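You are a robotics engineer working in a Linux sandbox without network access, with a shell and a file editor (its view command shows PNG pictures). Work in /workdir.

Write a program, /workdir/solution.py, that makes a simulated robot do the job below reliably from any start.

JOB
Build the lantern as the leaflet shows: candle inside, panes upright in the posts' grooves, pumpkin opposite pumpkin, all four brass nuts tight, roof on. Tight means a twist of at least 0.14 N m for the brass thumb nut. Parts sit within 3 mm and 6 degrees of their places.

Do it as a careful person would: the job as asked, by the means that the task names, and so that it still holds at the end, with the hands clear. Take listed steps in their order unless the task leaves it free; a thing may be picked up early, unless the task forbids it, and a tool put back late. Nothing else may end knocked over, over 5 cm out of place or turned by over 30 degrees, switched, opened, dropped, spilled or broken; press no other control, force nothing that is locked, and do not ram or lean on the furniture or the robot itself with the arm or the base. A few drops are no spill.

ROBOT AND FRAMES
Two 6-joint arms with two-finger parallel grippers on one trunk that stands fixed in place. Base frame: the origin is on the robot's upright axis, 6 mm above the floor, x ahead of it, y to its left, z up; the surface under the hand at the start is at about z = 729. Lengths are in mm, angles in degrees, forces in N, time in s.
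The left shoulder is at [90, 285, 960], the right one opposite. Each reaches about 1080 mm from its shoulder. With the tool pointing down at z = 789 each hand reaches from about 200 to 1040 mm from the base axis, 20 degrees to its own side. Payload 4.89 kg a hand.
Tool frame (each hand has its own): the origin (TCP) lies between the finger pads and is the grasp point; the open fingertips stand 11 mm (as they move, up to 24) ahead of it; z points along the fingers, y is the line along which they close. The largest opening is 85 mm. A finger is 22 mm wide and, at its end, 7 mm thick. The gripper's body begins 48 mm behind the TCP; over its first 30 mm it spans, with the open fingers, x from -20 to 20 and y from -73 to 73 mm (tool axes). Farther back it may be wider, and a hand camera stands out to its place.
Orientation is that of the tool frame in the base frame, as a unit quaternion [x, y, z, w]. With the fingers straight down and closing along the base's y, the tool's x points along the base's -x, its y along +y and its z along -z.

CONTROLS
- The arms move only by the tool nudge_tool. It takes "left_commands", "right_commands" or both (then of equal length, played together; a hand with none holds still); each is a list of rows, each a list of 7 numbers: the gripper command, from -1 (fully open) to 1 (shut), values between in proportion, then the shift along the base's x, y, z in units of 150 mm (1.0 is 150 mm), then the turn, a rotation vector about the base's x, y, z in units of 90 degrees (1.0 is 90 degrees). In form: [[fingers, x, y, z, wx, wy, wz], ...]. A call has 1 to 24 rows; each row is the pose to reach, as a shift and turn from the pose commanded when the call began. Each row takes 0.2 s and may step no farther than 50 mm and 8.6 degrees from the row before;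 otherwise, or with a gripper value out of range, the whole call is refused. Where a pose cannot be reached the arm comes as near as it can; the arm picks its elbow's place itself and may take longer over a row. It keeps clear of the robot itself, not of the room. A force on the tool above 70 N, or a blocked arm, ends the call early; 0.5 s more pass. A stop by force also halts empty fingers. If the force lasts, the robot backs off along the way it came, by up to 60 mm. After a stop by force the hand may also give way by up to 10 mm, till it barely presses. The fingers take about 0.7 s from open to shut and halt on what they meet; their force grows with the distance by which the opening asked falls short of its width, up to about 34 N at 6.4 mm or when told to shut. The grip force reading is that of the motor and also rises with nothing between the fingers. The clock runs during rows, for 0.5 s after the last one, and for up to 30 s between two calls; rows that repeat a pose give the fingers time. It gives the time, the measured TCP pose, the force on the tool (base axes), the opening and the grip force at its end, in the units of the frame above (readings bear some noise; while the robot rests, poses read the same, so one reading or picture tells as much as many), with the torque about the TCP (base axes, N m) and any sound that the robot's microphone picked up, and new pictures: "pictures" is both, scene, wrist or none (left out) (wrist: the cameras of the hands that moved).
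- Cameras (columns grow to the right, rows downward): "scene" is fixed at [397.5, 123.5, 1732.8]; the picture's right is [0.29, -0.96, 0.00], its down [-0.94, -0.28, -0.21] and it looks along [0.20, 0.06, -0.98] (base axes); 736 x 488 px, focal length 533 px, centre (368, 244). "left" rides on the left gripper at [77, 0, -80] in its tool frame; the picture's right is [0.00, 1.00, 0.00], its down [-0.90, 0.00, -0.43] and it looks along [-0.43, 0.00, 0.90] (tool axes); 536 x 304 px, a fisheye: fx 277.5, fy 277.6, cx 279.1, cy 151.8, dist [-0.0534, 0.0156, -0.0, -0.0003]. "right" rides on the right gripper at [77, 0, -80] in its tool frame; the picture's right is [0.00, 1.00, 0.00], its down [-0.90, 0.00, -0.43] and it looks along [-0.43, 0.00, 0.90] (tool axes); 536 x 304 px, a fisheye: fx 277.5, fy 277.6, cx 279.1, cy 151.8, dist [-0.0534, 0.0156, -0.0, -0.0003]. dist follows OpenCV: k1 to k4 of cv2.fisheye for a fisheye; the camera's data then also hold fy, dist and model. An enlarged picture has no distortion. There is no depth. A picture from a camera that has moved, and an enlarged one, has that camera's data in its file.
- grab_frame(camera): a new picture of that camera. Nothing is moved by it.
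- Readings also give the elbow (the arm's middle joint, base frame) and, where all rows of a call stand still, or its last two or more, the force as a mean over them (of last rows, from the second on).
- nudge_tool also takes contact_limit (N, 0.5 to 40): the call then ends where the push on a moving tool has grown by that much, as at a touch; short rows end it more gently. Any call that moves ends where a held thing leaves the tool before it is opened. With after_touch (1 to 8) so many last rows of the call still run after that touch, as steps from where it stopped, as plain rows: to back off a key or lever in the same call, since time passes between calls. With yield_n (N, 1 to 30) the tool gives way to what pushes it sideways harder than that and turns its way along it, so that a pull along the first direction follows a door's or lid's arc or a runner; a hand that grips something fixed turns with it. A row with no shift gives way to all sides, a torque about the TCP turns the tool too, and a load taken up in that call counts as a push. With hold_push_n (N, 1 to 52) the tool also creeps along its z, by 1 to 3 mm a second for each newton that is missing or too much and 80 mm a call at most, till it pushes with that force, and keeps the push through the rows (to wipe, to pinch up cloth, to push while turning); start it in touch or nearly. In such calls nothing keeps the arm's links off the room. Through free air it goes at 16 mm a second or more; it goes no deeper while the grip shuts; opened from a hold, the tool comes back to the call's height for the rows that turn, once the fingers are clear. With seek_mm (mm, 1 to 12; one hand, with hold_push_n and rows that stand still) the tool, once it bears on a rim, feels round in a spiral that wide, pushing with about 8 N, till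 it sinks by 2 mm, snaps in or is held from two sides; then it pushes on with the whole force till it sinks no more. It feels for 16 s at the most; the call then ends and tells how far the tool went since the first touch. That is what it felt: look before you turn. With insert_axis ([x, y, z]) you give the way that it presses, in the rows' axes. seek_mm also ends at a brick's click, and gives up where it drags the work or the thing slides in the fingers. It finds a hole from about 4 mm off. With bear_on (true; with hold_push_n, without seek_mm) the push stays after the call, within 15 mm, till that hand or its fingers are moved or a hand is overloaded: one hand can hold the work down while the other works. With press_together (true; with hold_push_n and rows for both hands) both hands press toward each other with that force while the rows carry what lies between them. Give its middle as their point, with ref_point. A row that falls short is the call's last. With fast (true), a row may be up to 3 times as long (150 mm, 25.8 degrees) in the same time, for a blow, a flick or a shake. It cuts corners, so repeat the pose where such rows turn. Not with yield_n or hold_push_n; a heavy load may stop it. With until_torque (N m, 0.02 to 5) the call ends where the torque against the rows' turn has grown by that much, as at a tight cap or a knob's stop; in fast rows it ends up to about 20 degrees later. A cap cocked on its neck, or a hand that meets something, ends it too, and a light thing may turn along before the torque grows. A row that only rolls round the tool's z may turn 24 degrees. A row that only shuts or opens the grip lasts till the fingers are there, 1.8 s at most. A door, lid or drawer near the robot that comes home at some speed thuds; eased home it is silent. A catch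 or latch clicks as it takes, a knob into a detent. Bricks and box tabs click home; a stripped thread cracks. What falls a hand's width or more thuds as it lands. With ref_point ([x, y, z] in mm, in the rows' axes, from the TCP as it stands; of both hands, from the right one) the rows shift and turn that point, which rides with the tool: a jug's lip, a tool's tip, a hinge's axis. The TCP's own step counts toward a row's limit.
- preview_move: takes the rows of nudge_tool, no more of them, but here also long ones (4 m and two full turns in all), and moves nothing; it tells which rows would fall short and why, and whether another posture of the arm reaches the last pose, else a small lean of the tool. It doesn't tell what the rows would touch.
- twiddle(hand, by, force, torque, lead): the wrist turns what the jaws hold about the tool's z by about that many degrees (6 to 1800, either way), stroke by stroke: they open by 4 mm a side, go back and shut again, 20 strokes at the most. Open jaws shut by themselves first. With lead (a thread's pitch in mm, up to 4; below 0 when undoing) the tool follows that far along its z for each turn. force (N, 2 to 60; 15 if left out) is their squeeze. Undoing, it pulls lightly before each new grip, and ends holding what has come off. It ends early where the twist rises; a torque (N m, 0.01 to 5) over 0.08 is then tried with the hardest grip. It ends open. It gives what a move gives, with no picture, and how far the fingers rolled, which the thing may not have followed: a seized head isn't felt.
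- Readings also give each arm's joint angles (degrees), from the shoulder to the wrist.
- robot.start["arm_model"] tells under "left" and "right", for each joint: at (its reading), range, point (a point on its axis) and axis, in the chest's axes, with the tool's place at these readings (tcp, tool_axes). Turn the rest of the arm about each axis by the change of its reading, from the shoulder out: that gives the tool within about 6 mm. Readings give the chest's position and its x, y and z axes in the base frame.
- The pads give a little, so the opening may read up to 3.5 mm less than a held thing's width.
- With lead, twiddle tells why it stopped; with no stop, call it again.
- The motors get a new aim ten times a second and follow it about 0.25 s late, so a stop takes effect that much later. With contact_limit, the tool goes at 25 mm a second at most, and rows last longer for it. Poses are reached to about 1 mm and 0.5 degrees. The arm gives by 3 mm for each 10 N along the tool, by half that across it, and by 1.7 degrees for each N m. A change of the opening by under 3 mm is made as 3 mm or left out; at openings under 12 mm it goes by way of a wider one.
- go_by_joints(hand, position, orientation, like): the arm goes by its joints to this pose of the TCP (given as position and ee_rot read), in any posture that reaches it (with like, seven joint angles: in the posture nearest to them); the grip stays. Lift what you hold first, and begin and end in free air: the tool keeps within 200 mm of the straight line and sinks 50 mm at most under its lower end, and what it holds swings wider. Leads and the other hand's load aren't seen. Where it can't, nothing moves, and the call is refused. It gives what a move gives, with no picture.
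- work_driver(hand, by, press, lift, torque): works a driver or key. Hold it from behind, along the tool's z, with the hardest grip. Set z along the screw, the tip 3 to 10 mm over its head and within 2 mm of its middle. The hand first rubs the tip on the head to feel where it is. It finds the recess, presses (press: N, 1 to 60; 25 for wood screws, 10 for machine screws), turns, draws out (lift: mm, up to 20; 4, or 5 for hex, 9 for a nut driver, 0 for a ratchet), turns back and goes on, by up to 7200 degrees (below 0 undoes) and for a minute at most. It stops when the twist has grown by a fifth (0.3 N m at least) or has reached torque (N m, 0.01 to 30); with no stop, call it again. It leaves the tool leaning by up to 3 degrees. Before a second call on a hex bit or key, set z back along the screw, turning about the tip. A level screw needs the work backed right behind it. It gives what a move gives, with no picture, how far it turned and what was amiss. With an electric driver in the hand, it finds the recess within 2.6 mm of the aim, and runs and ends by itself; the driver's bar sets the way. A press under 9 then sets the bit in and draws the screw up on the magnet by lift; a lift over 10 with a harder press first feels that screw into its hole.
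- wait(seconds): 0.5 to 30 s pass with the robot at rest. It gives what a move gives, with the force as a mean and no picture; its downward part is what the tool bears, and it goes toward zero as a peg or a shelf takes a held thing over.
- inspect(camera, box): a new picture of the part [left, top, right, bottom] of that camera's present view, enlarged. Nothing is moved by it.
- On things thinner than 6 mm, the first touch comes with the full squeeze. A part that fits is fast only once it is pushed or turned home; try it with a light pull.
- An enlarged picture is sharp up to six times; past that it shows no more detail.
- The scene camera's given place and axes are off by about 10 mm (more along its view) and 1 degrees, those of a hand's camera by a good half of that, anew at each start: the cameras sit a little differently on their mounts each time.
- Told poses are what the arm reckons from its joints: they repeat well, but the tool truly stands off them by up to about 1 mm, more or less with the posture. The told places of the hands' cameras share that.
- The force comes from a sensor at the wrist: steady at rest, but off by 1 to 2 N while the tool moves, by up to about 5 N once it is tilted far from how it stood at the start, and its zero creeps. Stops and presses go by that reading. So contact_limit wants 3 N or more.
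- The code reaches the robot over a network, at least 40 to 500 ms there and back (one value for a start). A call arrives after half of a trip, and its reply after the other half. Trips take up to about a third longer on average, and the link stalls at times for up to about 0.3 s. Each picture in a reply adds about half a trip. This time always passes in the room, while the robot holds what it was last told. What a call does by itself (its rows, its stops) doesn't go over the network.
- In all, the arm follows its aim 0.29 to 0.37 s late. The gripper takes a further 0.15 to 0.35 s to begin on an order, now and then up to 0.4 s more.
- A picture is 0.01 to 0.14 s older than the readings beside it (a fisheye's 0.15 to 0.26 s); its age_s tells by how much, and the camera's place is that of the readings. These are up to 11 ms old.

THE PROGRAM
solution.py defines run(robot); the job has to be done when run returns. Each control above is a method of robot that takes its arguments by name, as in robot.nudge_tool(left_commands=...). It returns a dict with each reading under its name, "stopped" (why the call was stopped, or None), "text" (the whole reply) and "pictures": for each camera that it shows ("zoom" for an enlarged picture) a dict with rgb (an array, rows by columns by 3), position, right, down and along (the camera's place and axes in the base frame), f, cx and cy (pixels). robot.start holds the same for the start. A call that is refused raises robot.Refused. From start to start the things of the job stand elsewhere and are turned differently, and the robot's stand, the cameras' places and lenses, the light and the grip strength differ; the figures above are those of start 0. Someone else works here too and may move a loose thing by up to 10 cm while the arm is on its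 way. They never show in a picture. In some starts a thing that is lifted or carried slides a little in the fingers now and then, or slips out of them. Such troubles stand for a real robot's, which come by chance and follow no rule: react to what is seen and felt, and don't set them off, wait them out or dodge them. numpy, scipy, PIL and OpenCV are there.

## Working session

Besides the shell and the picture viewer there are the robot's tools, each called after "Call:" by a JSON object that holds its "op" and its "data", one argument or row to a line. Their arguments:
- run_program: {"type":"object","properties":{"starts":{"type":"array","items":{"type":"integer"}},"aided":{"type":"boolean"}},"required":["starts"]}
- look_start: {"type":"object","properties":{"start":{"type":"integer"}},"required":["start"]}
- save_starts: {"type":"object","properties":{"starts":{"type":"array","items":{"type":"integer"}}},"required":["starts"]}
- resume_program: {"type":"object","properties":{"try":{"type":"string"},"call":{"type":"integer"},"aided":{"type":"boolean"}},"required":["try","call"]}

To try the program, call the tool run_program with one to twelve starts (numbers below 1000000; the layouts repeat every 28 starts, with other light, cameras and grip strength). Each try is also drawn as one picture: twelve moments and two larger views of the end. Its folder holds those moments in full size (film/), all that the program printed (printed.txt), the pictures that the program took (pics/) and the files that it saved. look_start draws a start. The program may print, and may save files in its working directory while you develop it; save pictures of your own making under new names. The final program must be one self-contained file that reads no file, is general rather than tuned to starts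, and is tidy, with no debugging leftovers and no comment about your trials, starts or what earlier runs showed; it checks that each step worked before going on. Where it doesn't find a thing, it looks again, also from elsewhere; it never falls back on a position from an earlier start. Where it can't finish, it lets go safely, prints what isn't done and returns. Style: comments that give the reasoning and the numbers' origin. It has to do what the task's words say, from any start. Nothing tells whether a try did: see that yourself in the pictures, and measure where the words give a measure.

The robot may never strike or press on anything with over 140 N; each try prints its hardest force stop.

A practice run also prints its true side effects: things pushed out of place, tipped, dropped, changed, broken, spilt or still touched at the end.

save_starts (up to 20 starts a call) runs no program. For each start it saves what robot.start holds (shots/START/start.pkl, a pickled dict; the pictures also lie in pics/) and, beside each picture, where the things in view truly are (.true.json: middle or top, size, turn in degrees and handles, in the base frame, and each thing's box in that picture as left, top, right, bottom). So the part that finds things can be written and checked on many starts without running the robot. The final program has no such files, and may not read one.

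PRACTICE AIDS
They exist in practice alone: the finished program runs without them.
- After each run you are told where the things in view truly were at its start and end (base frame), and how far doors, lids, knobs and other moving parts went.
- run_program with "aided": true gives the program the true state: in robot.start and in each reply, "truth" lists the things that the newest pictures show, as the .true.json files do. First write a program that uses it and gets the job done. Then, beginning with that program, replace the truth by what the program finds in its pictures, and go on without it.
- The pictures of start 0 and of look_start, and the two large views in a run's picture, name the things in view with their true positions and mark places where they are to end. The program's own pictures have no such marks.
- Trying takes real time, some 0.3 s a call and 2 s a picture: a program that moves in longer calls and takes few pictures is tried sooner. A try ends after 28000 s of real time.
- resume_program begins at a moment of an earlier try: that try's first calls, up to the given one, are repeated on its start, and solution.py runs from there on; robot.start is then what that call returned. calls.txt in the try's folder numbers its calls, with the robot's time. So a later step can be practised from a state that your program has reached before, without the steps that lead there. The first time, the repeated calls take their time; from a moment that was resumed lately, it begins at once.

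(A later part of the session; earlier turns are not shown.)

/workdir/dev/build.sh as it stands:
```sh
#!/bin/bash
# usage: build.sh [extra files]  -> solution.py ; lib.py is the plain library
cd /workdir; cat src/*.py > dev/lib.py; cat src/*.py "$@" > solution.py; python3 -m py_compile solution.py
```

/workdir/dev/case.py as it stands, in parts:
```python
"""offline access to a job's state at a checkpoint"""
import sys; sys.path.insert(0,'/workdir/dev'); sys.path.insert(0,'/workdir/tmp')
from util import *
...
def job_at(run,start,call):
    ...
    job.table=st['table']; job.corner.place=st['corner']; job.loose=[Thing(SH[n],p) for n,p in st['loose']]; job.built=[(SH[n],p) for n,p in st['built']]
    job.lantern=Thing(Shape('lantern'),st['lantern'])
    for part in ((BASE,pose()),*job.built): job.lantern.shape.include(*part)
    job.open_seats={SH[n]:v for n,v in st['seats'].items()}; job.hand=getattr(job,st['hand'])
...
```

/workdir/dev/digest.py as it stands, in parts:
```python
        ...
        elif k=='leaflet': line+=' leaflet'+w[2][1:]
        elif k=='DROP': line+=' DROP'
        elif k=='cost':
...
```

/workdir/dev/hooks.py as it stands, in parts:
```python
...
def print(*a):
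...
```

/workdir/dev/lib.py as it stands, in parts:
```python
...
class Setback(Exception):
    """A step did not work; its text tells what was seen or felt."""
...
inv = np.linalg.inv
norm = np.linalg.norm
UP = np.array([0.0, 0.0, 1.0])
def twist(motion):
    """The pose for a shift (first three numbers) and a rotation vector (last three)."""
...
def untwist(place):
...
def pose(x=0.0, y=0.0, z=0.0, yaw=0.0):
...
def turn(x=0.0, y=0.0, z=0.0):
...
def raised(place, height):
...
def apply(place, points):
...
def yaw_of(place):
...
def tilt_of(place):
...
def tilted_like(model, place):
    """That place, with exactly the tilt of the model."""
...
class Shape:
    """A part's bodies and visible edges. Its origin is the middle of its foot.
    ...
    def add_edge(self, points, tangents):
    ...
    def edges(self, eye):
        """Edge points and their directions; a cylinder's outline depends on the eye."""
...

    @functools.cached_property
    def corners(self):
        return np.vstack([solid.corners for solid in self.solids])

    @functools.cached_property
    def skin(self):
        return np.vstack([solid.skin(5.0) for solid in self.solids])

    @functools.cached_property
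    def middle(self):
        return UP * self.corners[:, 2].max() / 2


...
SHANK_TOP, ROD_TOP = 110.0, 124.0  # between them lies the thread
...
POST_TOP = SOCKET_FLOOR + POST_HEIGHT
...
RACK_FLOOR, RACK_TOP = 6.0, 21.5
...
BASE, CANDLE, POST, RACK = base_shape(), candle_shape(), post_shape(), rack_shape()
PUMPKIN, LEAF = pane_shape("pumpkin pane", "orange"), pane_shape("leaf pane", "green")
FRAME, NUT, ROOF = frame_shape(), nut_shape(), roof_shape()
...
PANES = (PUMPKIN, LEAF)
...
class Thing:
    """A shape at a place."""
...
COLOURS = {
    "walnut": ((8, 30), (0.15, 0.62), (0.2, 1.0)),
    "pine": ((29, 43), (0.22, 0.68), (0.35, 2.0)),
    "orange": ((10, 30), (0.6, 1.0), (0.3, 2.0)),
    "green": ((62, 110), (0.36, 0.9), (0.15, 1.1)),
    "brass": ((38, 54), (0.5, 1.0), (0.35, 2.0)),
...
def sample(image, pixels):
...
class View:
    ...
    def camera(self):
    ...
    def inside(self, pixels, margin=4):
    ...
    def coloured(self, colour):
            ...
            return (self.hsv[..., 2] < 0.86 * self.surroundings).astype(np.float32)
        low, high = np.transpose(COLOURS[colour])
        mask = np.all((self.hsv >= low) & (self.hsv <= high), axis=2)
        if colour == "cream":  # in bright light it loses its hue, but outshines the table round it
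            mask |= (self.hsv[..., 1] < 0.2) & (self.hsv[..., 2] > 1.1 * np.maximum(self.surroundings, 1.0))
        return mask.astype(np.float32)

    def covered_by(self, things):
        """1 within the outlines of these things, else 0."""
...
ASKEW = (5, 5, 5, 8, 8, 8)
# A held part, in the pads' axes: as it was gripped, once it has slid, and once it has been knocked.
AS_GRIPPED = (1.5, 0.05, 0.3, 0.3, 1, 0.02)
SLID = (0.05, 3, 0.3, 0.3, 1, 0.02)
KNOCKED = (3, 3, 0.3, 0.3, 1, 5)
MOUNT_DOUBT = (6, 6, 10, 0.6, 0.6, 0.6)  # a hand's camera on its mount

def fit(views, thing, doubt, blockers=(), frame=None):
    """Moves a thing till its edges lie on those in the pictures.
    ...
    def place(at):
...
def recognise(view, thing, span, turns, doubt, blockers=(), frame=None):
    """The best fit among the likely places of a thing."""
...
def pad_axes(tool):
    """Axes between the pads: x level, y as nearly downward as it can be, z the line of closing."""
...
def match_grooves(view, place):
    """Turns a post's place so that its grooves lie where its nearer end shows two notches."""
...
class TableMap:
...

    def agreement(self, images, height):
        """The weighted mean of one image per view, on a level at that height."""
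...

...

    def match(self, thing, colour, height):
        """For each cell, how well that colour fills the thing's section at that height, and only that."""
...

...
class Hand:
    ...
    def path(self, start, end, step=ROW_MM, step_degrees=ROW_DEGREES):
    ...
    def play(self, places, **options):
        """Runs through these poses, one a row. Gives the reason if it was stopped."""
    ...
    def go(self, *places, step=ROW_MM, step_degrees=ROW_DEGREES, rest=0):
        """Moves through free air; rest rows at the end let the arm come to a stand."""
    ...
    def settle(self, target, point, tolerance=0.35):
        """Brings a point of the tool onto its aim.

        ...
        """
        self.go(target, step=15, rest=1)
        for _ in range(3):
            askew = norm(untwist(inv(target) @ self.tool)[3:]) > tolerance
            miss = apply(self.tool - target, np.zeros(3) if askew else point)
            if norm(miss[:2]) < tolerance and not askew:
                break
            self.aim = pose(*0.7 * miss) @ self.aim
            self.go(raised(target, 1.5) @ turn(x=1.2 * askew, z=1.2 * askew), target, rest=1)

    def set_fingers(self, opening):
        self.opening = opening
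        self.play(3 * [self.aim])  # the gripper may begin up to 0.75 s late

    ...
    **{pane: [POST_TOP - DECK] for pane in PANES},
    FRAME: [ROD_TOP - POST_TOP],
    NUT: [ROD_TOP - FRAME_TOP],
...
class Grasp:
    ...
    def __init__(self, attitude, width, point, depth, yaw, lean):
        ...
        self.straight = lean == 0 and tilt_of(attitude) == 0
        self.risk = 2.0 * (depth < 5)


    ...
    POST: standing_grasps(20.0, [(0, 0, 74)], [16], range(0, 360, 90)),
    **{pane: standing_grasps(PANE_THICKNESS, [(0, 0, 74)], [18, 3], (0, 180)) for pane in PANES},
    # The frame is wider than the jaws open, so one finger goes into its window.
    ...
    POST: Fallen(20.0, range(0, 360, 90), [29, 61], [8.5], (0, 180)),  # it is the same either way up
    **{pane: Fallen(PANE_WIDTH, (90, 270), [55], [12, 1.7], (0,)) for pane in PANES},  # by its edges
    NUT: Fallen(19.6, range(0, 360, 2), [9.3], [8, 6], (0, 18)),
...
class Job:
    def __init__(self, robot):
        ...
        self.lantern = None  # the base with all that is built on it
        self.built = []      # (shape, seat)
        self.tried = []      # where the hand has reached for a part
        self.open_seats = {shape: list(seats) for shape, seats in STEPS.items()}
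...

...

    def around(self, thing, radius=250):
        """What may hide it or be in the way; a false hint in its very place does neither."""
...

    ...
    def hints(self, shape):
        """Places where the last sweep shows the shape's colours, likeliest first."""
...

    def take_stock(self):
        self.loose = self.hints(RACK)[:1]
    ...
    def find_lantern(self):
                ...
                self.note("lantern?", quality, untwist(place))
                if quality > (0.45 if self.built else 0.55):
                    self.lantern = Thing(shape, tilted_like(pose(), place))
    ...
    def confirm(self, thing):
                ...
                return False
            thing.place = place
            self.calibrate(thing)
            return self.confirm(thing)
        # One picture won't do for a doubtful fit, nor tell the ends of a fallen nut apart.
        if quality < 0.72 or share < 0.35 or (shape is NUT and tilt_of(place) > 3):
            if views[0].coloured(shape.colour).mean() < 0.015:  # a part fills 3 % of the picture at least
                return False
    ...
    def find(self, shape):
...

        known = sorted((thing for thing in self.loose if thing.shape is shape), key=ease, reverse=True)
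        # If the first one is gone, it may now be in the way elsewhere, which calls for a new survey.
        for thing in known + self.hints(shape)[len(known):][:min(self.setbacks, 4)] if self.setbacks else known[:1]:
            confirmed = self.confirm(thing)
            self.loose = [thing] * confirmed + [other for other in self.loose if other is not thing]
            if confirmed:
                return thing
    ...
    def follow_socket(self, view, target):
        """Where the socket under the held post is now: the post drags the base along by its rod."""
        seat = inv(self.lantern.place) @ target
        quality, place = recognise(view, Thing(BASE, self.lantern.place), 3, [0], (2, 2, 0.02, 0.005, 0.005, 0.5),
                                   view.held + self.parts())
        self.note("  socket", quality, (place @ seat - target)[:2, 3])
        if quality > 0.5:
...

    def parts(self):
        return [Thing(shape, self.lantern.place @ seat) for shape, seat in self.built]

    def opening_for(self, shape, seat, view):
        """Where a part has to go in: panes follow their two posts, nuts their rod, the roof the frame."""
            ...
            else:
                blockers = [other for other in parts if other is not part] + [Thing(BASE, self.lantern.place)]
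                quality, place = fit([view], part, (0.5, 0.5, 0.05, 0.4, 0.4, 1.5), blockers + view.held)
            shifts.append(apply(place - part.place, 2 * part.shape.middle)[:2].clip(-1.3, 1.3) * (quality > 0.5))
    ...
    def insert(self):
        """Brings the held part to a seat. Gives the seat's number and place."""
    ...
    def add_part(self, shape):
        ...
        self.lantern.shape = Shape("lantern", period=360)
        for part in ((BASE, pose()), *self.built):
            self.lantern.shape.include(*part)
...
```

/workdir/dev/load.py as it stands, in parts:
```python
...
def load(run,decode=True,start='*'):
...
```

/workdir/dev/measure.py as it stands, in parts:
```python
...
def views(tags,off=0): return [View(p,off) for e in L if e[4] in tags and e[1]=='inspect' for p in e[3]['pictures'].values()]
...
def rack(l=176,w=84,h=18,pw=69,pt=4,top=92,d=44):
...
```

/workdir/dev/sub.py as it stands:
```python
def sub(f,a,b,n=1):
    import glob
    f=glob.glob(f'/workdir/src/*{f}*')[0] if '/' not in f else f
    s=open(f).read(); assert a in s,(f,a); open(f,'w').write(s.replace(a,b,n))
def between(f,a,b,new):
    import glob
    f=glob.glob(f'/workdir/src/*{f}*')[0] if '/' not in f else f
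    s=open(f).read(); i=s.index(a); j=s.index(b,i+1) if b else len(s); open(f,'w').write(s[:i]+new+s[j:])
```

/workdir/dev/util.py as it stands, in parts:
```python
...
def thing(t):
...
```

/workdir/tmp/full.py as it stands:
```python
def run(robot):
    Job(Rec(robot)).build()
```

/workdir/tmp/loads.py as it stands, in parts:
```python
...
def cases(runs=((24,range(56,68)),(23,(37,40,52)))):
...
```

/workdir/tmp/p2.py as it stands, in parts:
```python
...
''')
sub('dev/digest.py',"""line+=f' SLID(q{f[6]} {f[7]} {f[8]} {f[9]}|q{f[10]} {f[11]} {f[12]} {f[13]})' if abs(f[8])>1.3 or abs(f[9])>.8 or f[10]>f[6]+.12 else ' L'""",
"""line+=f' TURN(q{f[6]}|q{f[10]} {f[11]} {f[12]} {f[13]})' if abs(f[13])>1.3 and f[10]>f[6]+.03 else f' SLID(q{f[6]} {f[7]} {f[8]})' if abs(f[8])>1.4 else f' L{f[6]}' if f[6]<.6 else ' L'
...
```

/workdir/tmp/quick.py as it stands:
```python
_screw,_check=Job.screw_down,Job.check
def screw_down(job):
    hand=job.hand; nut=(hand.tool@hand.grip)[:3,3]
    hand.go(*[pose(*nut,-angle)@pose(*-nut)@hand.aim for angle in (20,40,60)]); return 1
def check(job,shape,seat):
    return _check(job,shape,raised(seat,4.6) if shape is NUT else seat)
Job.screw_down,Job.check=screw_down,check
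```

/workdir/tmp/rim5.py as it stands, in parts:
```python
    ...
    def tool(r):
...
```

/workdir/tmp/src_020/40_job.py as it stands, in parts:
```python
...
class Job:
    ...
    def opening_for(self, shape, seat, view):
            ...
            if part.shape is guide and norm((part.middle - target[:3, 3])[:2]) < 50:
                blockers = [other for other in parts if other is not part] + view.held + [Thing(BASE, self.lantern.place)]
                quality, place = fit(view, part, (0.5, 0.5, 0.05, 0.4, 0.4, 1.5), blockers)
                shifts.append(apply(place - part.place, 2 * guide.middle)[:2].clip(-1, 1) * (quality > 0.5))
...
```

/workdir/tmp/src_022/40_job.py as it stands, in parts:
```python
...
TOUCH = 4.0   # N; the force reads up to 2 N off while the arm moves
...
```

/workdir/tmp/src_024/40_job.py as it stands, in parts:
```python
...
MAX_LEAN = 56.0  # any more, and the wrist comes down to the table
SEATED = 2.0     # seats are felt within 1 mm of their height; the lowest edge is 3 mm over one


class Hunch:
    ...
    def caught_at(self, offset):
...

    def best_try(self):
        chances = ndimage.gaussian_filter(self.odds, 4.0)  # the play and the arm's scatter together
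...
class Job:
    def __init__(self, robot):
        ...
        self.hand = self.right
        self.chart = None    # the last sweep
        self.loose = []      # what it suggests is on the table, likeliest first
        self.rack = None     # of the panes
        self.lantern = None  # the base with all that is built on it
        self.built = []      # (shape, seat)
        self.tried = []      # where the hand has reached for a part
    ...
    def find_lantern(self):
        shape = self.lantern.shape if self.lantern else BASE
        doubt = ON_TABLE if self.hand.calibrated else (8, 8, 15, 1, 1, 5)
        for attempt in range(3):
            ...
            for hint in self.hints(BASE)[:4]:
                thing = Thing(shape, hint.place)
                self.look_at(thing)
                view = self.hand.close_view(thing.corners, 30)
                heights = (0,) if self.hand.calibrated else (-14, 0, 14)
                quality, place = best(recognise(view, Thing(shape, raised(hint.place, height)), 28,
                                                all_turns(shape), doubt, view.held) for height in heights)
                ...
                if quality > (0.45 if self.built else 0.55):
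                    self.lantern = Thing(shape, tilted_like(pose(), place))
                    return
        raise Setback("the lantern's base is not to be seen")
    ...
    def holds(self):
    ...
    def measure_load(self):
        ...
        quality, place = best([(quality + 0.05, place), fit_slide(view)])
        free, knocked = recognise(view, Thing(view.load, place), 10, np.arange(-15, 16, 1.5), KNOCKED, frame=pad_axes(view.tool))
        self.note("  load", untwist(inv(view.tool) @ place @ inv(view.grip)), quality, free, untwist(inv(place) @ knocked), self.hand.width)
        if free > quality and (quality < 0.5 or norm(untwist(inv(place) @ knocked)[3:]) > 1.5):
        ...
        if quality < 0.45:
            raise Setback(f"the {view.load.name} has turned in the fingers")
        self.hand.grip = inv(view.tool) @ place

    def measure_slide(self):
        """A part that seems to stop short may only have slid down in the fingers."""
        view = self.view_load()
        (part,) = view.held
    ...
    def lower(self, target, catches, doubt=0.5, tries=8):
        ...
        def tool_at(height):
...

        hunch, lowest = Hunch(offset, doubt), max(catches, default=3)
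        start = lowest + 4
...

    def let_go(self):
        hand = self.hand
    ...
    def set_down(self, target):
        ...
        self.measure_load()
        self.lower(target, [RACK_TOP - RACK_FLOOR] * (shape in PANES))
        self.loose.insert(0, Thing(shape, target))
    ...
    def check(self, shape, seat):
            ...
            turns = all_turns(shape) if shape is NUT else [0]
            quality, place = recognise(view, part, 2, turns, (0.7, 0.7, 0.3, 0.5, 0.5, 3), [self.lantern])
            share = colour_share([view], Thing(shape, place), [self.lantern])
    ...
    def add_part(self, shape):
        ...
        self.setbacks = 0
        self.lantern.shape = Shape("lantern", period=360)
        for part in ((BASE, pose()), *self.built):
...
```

```bash
cd /workdir && cat > tmp/foot.py <<'E'
import sys; sys.path.insert(0,'tmp')
from loads import *
import copy,collections
def end(S):
    s=copy.copy(S); m=S.points[:,2]<.01; s.points,s.tangents,s.cylinders=S.points[m],S.tangents[m],[]; return s
R=collections.defaultdict(list)
for s,v,f,z,low,old in cases():
    q,p=fit([v],Thing(end(v.load),old),(.7,.02,.3,.02,.02,.02),frame=pad_axes(v.tool)); T=v.tool[:3,:3].T; d=T@(p-old)[:3,3]
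    hi=[l for l in low if l[4]>50] if v.load is POST else low[:-1]; ok=low[len(hi)] if len(low)>len(hi) else None
    R[v.load.name].append(f'{d[0]:+.1f},{d[1]:+.1f}'+(f'q{q:.1f}' if q<.7 else '')+(f'[{len(hi)}:'+(','.join(f'{a:+.1f}' for a in T[:2,:2]@ok[2:4]) if ok else '')+']' if hi else ''))
for k in R: print(k,' '.join(R[k]))
E
python3 tmp/foot.py
```

```text
candle -0.0,-0.0 -0.0,-0.0 -0.0,+0.1 +0.1,+0.0 -0.1,+0.0 -0.0,+0.0 -0.1,-0.0 +0.1,-0.1 -0.1,-0.0 -0.1,+0.0 +0.1,-0.1 -0.1,+0.0 +0.0,-0.1 -0.0,+0.2 -0.1,+0.0[1:-0.1,-0.3]
post +0.4,+0.0 -0.3,+0.0 +0.0,+0.0 +0.3,-0.0[3:+0.1,+0.7] +0.3,-0.0 +0.2,-0.0[3:-1.1,+0.3] +0.3,-0.0[2:-0.3,+0.7] +0.7,+0.0[3:-0.5,+0.1] -0.1,-0.0 +0.2,+0.0 +0.6,+0.0 +0.5,+0.0 +0.3,-0.0 +0.2,-0.0 +0.5,+0.0 -0.0,-0.0[2:+0.6,-0.5] -0.8,-0.0[1:-1.3,-0.2] +0.2,+0.0 +0.4,+0.0[3:-0.9,+0.2] +0.2,+0.0 +1.2,+0.0[6:] +0.9,-0.0[2:-0.8,+0.6] +0.3,-0.0 -0.3,-0.0 +0.5,-0.0 -0.0,+0.0 +0.0,-0.0 +0.0,-0.0 +0.6,-0.0[3:+0.0,+0.4] +0.5,-0.0[2:-0.5,-0.5] +0.5,+0.1[3:-0.0,-0.3] +0.5,+0.0[2:-0.9,+0.1] +0.2,+0.0[1:-0.5,+0.1] +0.2,-0.0 +0.1,-0.0[1:+0.4,+0.1] +0.5,+0.0[2:-0.5,-0.2] +0.0,-0.0 +0.2,+0.0 -0.0,-0.0 +0.1,-0.0 +0.3,-0.0[2:-0.1,+0.5] +0.3,-0.0 +0.6,-0.0[4:-1.1,+0.1] +0.4,-0.0 +1.0,-0.0 +0.0,-0.0 -0.3,-0.0 +0.2,+0.0 +0.3,+0.0 +0.1,+0.0 +0.1,-0.0 +0.2,-0.0 +0.1,+0.0 +0.3,-0.0 +0.2,-0.0 +0.2,-0.0 +0.2,+0.0[1:-0.7,+0.4] +0.4,+0.0 +0.0,-0.0 +0.3,+0.0[1:-0.5,+0.6]
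pumpkin pane +0.1,+0.0 +0.0,+0.0 -0.0,+0.1 -0.2,+0.0 +0.2,+0.0 +0.1,-0.0 -0.2,-0.0 -0.0,-0.0 -0.0,-0.0 -0.3,-0.0 +0.1,+0.0 +0.1,-0.0 -0.1,+0.0 -0.6,+0.0 +0.0,+0.1 -0.0,+0.1 -0.0,+0.0 -1.9,+0.0[9:+0.6,-0.4] -0.1,+0.0 -1.9,+0.1[8:+1.4,-0.3] -0.4,-0.0 -0.3,-0.0 +0.0,+0.0 -0.0,-0.0 -0.1,-0.0 +0.1,-0.0 +0.2,+0.0 +0.7,+0.0 +0.0,-0.1q0.5
leaf pane -0.2,+0.0 -0.2,+0.0 -0.1,-0.0 +0.0,+0.0 -0.4,-0.0 -0.1,-0.0 -0.3,-0.0 -0.1,-0.0 -0.0,-0.0 +0.0,+0.0 +0.3,-0.0 +0.1,-0.0 -0.3,+0.0 -0.1,+0.0 +0.0,+0.0 +0.8,+0.1[2:-0.5,-0.3] -0.4,+0.0 -0.4,+0.1 -0.0,-0.0 -0.1,+0.0 +0.1,+0.0 +0.3,-0.0 -0.4,-0.0 -0.1,-0.0 +0.2,-0.0 +0.0,-0.0 -0.9,+0.0
frame +0.0,+0.0 +0.0,-0.1 -0.0,-0.0 +0.0,-0.0 -0.0,-0.1[3:-0.1,+0.2] +0.0,-0.0 -0.0,+0.0 +0.0,-0.0 +0.0,-0.0 +0.0,+0.0 -0.0,+0.0 -0.0,-0.1 -0.0,-0.0
nut +0.0,+0.0q0.0[2:-0.1,+0.2] +0.0,+0.0q0.0[2:+0.3,-0.3] +0.0,+0.0q0.0 +0.0,+0.0q0.0 +0.0,+0.0q0.0[1:-0.4,-0.5] +0.0,+0.0q0.0[5:-0.4,+0.1] +0.0,+0.0q0.0 +0.0,+0.0q0.0 +0.0,+0.0q0.0 +0.0,+0.0q0.0 +0.0,+0.0q0.0 +0.0,+0.0q0.0[1:+0.2,+0.2] +0.0,+0.0q0.0 +0.0,+0.0q0.0 +0.0,+0.0q0.0 +0.0,+0.0q0.0 +0.0,+0.0q0.0 +0.0,+0.0q0.0 +0.0,+0.0q0.0[1:-0.2,+0.2] +0.0,+0.0q0.0 +0.0,+0.0q0.0 +0.0,+0.0q0.0 +0.0,+0.0q0.0 +0.0,+0.0q0.0 +0.0,+0.0q0.0 +0.0,+0.0q0.0[1:-0.5,+1.1] +0.0,+0.0q0.0 +0.0,+0.0q0.0 +0.0,+0.0q0.0 +0.0,+0.0q0.0 +0.0,+0.0q0.0 +0.0,+0.0q0.0 +0.0,+0.0q0.0[1:-0.3,-0.1] +0.0,+0.0q0.0[1:-0.4,+0.1] +0.0,+0.0q0.0 +0.0,+0.0q0.0 +0.0,+0.0q0.0 +0.0,+0.0q0.0 +0.0,+0.0q0.0 +0.0,+0.0q0.0 +0.0,+0.0q0.0 +0.0,+0.0q0.0 +0.0,+0.0q0.0 +0.0,+0.0q0.0 +0.0,+0.0q0.0 +0.0,+0.0q0.0
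roof +0.0,+0.0q0.0 +0.0,+0.0q0.0[5:-0.2,+0.3] +0.0,+0.0q0.0[1:+0.3,+0.6] +0.0,+0.0q0.0 +0.0,+0.0q0.0 +0.0,+0.0q0.0[1:-0.4,-0.3] +0.0,+0.0q0.0 +0.0,+0.0q0.0[1:-1.0,+0.2] +0.0,+0.0q0.0
```

```bash
cd /workdir
cat > tmp/e3.py <<'E'
from sub import sub,between
# colours
sub('20_','"green": ((62, 110), (0.36, 0.9), (0.15, 1.1)),','"green": ((62, 102), (0.22, 0.9), (0.15, 1.1)),')
sub('20_','''        low, high = np.transpose(COLOURS[colour])
        mask = np.all((self.hsv >= low) & (self.hsv <= high), axis=2)
''','''        low, high = np.transpose(COLOURS[colour])
        burnt = self.picture["rgb"][..., :1] > 250  # with the red clipped, the hue reads yellower
        mask = np.all((self.hsv >= low) & (self.hsv <= high + burnt * [12, 0, 0]), axis=2)
''')
# foot
sub('10_','''    @functools.cached_property
    def middle(self):
        return UP''','''    @functools.cached_property
    def foot(self):
        """The same bodies, with only their lowest edges."""
        shape, lowest = Shape(self.name), self.points[:, 2] == 0
        shape.solids = self.solids
        shape.add_edge(self.points[lowest], self.tangents[lowest])
        return shape

    @functools.cached_property
    def middle(self):
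        return UP''')
sub('25_','''MOUNT_DOUBT =''','''FOOT_ASIDE = (0.7, 0.02, 0.3, 0.02, 0.02, 0.02)
MOUNT_DOUBT =''')
sub('25_','''# A held part, in the pads' axes: as it was gripped, once it has slid, and once it has been knocked.
''','''# A held part, in the pads' axes: as gripped, once it has slid, once it has been knocked, and its foot.
''')
sub('40_','''            raise Setback(f"the {view.load.name} has turned in the fingers")
        self.hand.grip = inv(view.tool) @ place
''','''            raise Setback(f"the {view.load.name} has turned in the fingers")
        # The end near the camera rules these fits, but it is the foot that has to go in.
        quality, by_foot = fit([view], Thing(view.load.foot, place), FOOT_ASIDE, frame=pads)
        self.note("  foot", quality, view.tool[:3, :3].T @ (by_foot - place)[:3, 3])
        self.hand.grip = inv(view.tool) @ (by_foot if quality > 0.5 else place)
''')
sub('40_','''        free, knocked = recognise(view, Thing(view.load, place), 10, np.arange(-15, 16, 1.5), KNOCKED, frame=pad_axes(view.tool))
''','''        pads = pad_axes(view.tool)
        free, knocked = recognise(view, Thing(view.load, place), 10, np.arange(-15, 16, 1.5), KNOCKED, frame=pads)
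''')
# hunch
sub('40_','''    def best_try(self):''','''    def dragged_at(self, offset, drag):
        """Where a part pulls the lantern along, its play has run out: the opening lies back from there."""
        self.odds /= 1 + np.exp(8 * (self.OFFSETS - offset) @ drag / max(1, norm(drag)))

    def best_try(self):''')
between('40_','''        hunch, lowest = Hunch(offset, doubt), max(catches, default=3)''','''    def let_go(self):''','''        hunch, lowest = Hunch(offset, doubt), max(catches)
        # Seats are felt within 1 mm of their height, so half way to the last edge is safe.
        start, seated = lowest + 4, np.clip(min(catches) / 2, 2, 8)
        while tries:
            hand.settle(tool_at(start), hand.grip[:3, 3])
            heights = [start]
            while heights[-1] > -4:  # a stop takes 0.3 s, so it goes at 5 mm/s near every edge
                gap = min(heights[-1] - edge for edge in (*catches, 0) if heights[-1] - edge > -4)
                heights.append(heights[-1] - np.clip(gap - 4, 1, 25))
            hand.play([tool_at(height) for height in heights[1:]], contact_limit=TOUCH)
            if not self.holds():
                break
            view = self.measure_slide() if miss()[2] > seated else None
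            height, drag = miss()[2], np.zeros(2)
            self.note("  lowered", offset, miss()[:2], height, untwist(inv(target) @ hand.tool @ hand.grip)[3:])
            if height <= seated:
                return height > -3.3  # else it has met nothing
            on_rim = hand.load is POST and height < 6 < max(catches)
            if on_rim:
                socket = self.follow_socket(view, target)
                target, drag = socket, (socket - target)[:2, 3]
            if height < lowest - 5:  # it has passed an edge, so this offset was about right
                hunch = Hunch((0, 0), 0.4) if on_rim else Hunch(miss()[:2], 0.6)
                lowest, tries = height, max(tries, 10)
            hunch.caught_at(miss()[:2])
            hunch.dragged_at(miss()[:2], drag)
            offset, start, tries = hunch.best_try(), height + 2.5, tries - 1
            hand.go(raised(hand.aim, 4))
        return False

''')
sub('40_','''SEATED = 2.0     # seats are felt within 1 mm of their height; the lowest edge is 3 mm over one
''','')
sub('40_','self.lower(target, [RACK_TOP - RACK_FLOOR] * (shape in PANES))','self.lower(target, [RACK_TOP - RACK_FLOOR if shape in PANES else 5])')
sub('35_','FRAME: [ROD_TOP - POST_TOP],','FRAME: [edge - POST_TOP for edge in (ROD_TOP, SHANK_TOP)],')
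# settle
between('30_','''        self.go(target, step=15, rest=1)''','''    def set_fingers''','''        self.go(target, step=15, rest=1)
        pivot = pose(*apply(target, point))
        for _ in range(3):
            miss = untwist(inv(pivot) @ self.tool @ inv(target) @ pivot)
            askew = norm(miss[3:]) > tolerance
            if norm(miss[:2]) < tolerance and not askew:
                break
            miss[3:] *= askew
            self.aim = pivot @ twist(0.65 * miss) @ inv(pivot) @ self.aim  # the rest is the reading's noise
            self.go(raised(target, 1.5) @ turn(x=1.2 * askew, z=1.2 * askew), target, rest=1)

''')
# check
sub('40_','recognise(view, part, 2, turns,','recognise(view, part, 1, turns,')
# lantern's quarter
sub('40_','''        shape = self.lantern.shape if self.lantern else BASE
''','''        """Of its four quarter turns, which look alike, the one nearest to its last is taken."""
        shape, yaw = self.lantern.shape, yaw_of(self.lantern.place)
''')
sub('40_','''                thing = Thing(shape, hint.place)
''','''                thing = Thing(shape, pose(*hint.place[:3, 3], yaw))
''')
sub('40_','Thing(shape, raised(hint.place, height)), 28,','Thing(shape, raised(thing.place, height)), 28,')
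sub('40_','''                    self.lantern = Thing(shape, tilted_like(pose(), place))
''','''                    self.lantern.place = tilted_like(pose(), place)
''')
sub('40_','''        self.lantern = None  # the base with all that is built on it
''','')
sub('40_','''        self.chart = None ''','''        self.lantern = Thing(BASE, pose())  # the base with all that is built on it
        self.chart = None ''')
sub('40_','Shape("lantern", period=360)','Shape("lantern", period=90)')
sub('40_','''        self.lantern.shape = Shape("lantern", period=90)''','''        self.lantern.shape = Shape("lantern", period=90)''')
E
PYTHONPATH=dev python3 tmp/e3.py && dev/build.sh && grep -n "covers\|self.lantern\b[^.]" src/40_job.py
```

```text
45:        self.lantern = Thing(BASE, pose())  # the base with all that is built on it
93:        return [other for other in (*self.loose, self.lantern)
122:        alike = [self.lantern] * (thing.shape is not BASE) + [self.rack] * (thing.shape is POST)
123:        if self.corner.distance(thing.corners).min() < -14 or any(other and other.covers(thing) for other in alike):
205:        self.calibrate(self.lantern)
262:        blockers, doubt = [*self.around(self.lantern), *view.held, *newcomers], (4, 4, 0.02, 0.005, 0.005, 3)
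264:            quality, place = recognise(view, self.lantern, span, turns, doubt, blockers)
293:        return np.vstack([other.skin for other in (self.around(thing, np.inf) if thing else [*self.loose, self.lantern])])
423:        quality, place = fit_slide(view, [self.lantern])
617:            quality, place = recognise(view, part, 1, turns, (0.7, 0.7, 0.3, 0.5, 0.5, 3), [self.lantern])
618:            share = colour_share([view], Thing(shape, place), [self.lantern])
```

```bash
cd /workdir && cat > tmp/e4.py <<'E'
from sub import sub,between
sub('30_','''            self.go(raised(target, 1.5) @ turn(x=1.2 * askew, z=1.2 * askew), target, rest=1)
''','''            wiggle = pose(*point / 2) @ turn(x=1.2 * askew, z=1.2 * askew) @ pose(*-point / 2)
            self.go(raised(target, 1.5) @ wiggle, target, rest=1)
''')
sub('40_','''        self.odds /= 1 + np.exp(8 * (self.OFFSETS - offset) @ drag / max(1, norm(drag)))
''','''        self.odds *= 1.1 - np.tanh(4 * (self.OFFSETS - offset) @ drag)
''')
sub('40_','''        self.built = []      # (shape, seat)
''','')
sub('40_','''        self.chart = None ''','''        self.built = [(BASE, pose())]       # each shape with its seat
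        self.chart = None ''')
sub('40_','(0.45 if self.built else 0.55)','(0.55 if shape is BASE else 0.45)')
sub('40_','for other in (*self.loose, self.lantern)\n','for other in self.loose + self.parts()\n')
sub('40_','[*self.around(self.lantern), *view.held, *newcomers]','[*self.loose, *view.held, *newcomers]')
sub('40_','''        seat = inv(self.lantern.place) @ target
        quality, place = recognise(view, Thing(BASE, self.lantern.place), 3, [0], (2, 2, 0.02, 0.005, 0.005, 0.5),
                                   view.held + self.parts())
''','''        seat, (base, *others) = inv(self.lantern.place) @ target, self.parts()
        quality, place = recognise(view, base, 3, [0], (2, 2, 0.02, 0.005, 0.005, 0.5), view.held + others)
''')
sub('40_','[other for other in parts if other is not part] + [Thing(BASE, self.lantern.place)]','[other for other in parts if other is not part] + view.held')
sub('40_','1.5), blockers + view.held)','1.5), blockers)')
sub('40_','for part in ((BASE, pose()), *self.built):','for part in self.built:')
sub('40_','''    def parts(self):
        return [Thing(shape, self.lantern.place @ seat) for shape, seat in self.built]

''','')
sub('40_','''    def around(self''','''    def parts(self):
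        return [Thing(shape, self.lantern.place @ seat) for shape, seat in self.built]

    def around(self''')
# strays
between('25_','''    def agreement(self''','''    def match(self''','''    def agreement(self, images, points):
        """The weighted mean of one image per view, at a table of points."""
        votes, total = 0.0, 0.02
        for view, image in zip(self.views, images):
            pixels = view.pixels(points)
            nearness = (300 / norm(points - view.camera[:3, 3], axis=2)).clip(0, 1) ** 3
            weight = nearness * view.inside(pixels) * sample(view.unblocked, pixels)
            votes, total = votes + weight * sample(image, pixels), total + weight
        return (votes / total).astype(np.float32)

    def layer(self, colour, height):
        if (colour, height) not in self.layers:
            points = np.dstack([self.grid, np.full(self.grid.shape[:2], self.table + height)])
            self.layers[colour, height] = self.agreement([view.coloured(colour) for view in self.views], points)
        return self.layers[colour, height]

    def surplus(self, colour, site, known):
        """Where, in the space over a site, there is most of a colour that the known things
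        don't account for: (share, point)."""
        alike = [thing for thing in known if thing.shape.colour == colour]
        images = [view.coloured(colour) * cv2.erode(1 - view.covered_by(alike), np.ones((5, 5))) for view in self.views]
        points = apply(site.place, np.moveaxis(np.mgrid[-80:81:4, -80:81:4, 20:150:4], 0, -1))
        shares = self.agreement(images, points.reshape(len(points), -1, 3)).reshape(points.shape[:3])
        shares = ndimage.gaussian_filter(shares, 1.2)
        return shares.max(), points.reshape(-1, 3)[shares.argmax()]

''')
sub('40_','''    def take_stock(self):''','''    def strays(self, shape):
        """Hints for a part that has fallen onto the lantern or the rack."""
        known = self.parts() + [thing for thing in self.loose if thing.upright]
        found = [self.chart.surplus(shape.colour, site, known) for site in (self.lantern, self.rack) if site]
        self.note("  strays", *[x for share, point in found for x in (share, point)])
        return [Thing(shape, pose(*point - shape.middle)) for share, point in found if share > 0.3]

    def take_stock(self):''')
between('40_','''        known = sorted((thing for thing in self.loose''','''            confirmed = self.confirm''','''        known = sorted((thing for thing in self.loose if thing.shape is shape), key=ease, reverse=True)
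        guesses = known[:1]  # if that is gone, it may be in the way elsewhere, which calls for a new survey
        if self.setbacks:
            guesses = self.strays(shape) + known + self.hints(shape)[len(known):][:min(self.setbacks, 4)]
        for thing in guesses:
''')
sub('40_','''        thing.place = place
        if shape is POST and thing.upright:
            thing.place = match_grooves(views[0], place)
''','''        thing.place = place
        if shape in (POST, FRAME) and tilt_of(place) > 100:  # these are the same either way up
            thing.place = place @ pose(*2 * shape.middle, 90) @ turn(x=180)
        if shape is POST and thing.upright:
            thing.place = match_grooves(views[0], thing.place)
''')
sub('35_','(90, 270), [55], [12, 1.7]','(90, 270), [73], [12, 1.7]')
sub('35_','[(0, 0, 74)], [18, 3], (0, 180)','[(0, 0, 74)], [18, 3, -5], (0, 180)')
sub('35_','self.risk = 2.0 * (depth < 5)','self.risk = max(0, 6 - depth) / 2')
for f in ('dev/hooks.py','dev/case.py'):
    sub(f,"for part in ((BASE,pose()),*job.built):","job.built=[(BASE,pose())]+[b for b in job.built if b[0] is not BASE]\n    for part in job.built:")
    sub(f,"Shape('lantern')","Shape('lantern',period=90)")
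sub('dev/digest.py',"        elif k=='DROP'","        elif k=='foot': line+=f' ft{w[3]}' if abs(float(w[3]))>.7 and float(w[2])>.5 else ''\n        elif k=='strays': line+=' strays'+'/'.join(x[1:] for x in w[2::4])\n        elif k=='DROP'")
E
PYTHONPATH=dev python3 tmp/e4.py && dev/build.sh && python3 - <<'E'
import sys,time; sys.path.insert(0,'dev')
from case import *
print(pose(0,0,89.7,90)@turn(x=180))
for s in (56,59,61,63):
  for n in (100,330,600,900,1300):
    job=job_at(24,s,n); out=[]; job.note=lambda *a: out.append('/'.join(f'{x:.2f}' for x in a[1::2]))
    shape=[k for k,v in job.open_seats.items() if v][0]; t=time.time(); job.strays(shape); print(s,shape.name,len(job.open_seats[shape]),*out,round(time.time()-t,1),end='; ')
  print()
E
(python3 tmp/hints.py 0 > tmp/o1.txt & python3 tmp/hints.py 1 > tmp/o2.txt; wait); sed 's/| rack.*//' tmp/o1.txt | grep '|'; cat tmp/o2.txt | grep '|'
```

```text
[[ 0.   1.   0.   0. ]
 [ 1.  -0.  -0.   0. ]
 [ 0.   0.  -1.  89.7]
 [ 0.   0.   0.   1. ]]
56 post 4 0.54/0.15 0.3; 56 pumpkin pane 1 0.13/0.79 0.3; 56 nut 3 0.70/0.18 0.3; 56 nut 1 0.55/0.17 0.3; 56 nut 1 0.75/0.16 0.3; 
59 candle 1 0.32/0.48 0.4; 59 post 4 0.47/0.14 0.4; 59 nut 4 0.08/0.14 0.4; 59 roof 1 0.26/0.33 0.4; 59 roof 1 0.26/0.33 0.3; 
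61 post 4 0.49/0.23 0.4; 61 post 2 0.49/0.30 0.3; 61 nut 4 0.12/0.06 0.3; 61 nut 2 0.74/0.12 0.4; 61 nut 2 0.73/0.12 0.4; 
63 post 4 0.54/0.19 0.3; 63 leaf pane 1 0.11/0.91 0.3; 63 nut 1 0.20/0.17 0.4; 63 roof 1 0.26/0.45 0.3; 63 roof 1 0.26/0.45 0.4; 
25 | post u.70 u.70 u.60 u.51X L.25X 
7 | candle L.63(2,t0) u.32X 
9 | candle L.61(5,t0) u.36X 
11 | candle L.61(2,t0) u.31X 
15 | candle L.49(3,t0) u.39X 
18 | post u.72 u.67 L.66(2,t90) u.64 u.31X | nut u.78 u.76 u.31(2,t145) u.17X u.11(3,t128)
19 | post L.72(1,t90) u.68 u.68 u.53 u.30X | pumpkin u.71 u.57(10,t14) L.27X
20 | candle L.72(9,t90) u.31X | post u.70 u.67 u.67 L.66(1,t90) u.35X | pumpkin u.73 u.67(4,t68) L.24X | nut u.77 u.68 u.68 u.23X u.20X
21 | post L.72(2,t90) u.71 u.71 u.63 u.35X | pumpkin u.77 L.53(1,t90) u.24X
22 | post u.73 u.68 u.63 L.52(4,t90) u.24X
23 | candle L.70(7,t90) L.41X | post L.70(2,t90) u.69 u.68 u.67 u.28X | pumpkin u.74 L.48(1,t90) u.45X
25 | candle L.63(10,t90) u.30X | post L.73(2,t90) u.70 u.62 u.51 u.25X | pumpkin u.68 u.62X L.18X | nut u.77(1,t85) u.72 u.72 u.65 u.14X
```

```bash
cd /workdir && cat > tmp/induce2.py <<'E'
def print(*a):
    _b.print('!!',*a,file=_notes,flush=True)
    if not str(a[0]).startswith('Setback'): _b.print(*a)
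_insert,_persist,_add=Job.insert,Job.persist,Job.add_part
DROPS={(CANDLE,1),(POST,3),(POST,1),(PUMPKIN,2),(LEAF,1),(FRAME,1),(NUT,3),(NUT,1),(ROOF,1)}
def insert(job):
    hand=job.hand; shape=hand.load; seen=job.__dict__.setdefault('_dropped',set()); key=(shape,len(job.open_seats[shape]))
    rng=np.random.default_rng(int(abs(hand.source[1,3])*100))
    if key in DROPS-seen:
        seen.add(key); way=job.lantern.place[:3,3]+[*rng.uniform(-40,40,2)*(shape not in(CANDLE,FRAME,ROOF)),0]-apply(hand.aim@hand.grip,shape.middle); way[2]=0
        f=rng.uniform(-.2,1.1); left=(1-min(f,1))*norm(way); d=way/norm(way); job.note('DROP',left if f>0 else -1.)
        if f<0:
            hand.go(raised(hand.aim,-rng.uniform(0,50))); hand.set_fingers(hand.grasp.opening+10)
        else:
            hand.go(pose(*(way-(left+30)*d))@hand.aim,step=30); hand.opening=hand.grasp.opening+10
            hand.play([pose(*min(30*k,left+30)*d)@hand.aim for k in (1,2,3)])
        hand.set_fingers(0); raise Setback('dropped')
    return _insert(job)
class GiveUp(Exception): pass
def add_part(job,shape):
    if job.setbacks>5: raise GiveUp
    _add(job,shape)
def persist(job,*a):
    try: _persist(job,*a)
    except GiveUp: job.setbacks=0; job.note('GAVE UP')
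    return True
Job.insert,Job.persist,Job.add_part=insert,persist,add_part
E
python3 - <<'E'
import sys; sys.path.insert(0,'/workdir/dev')
from sub import sub
sub('dev/digest.py',"line+=' DROP'","line+=' DROP'+(w[2].split('.')[0] if len(w)>2 else '')")
E
dev/build.sh dev/rec.py dev/hooks.py tmp/quick.py tmp/induce2.py tmp/full.py
```

```text
(no output)
```

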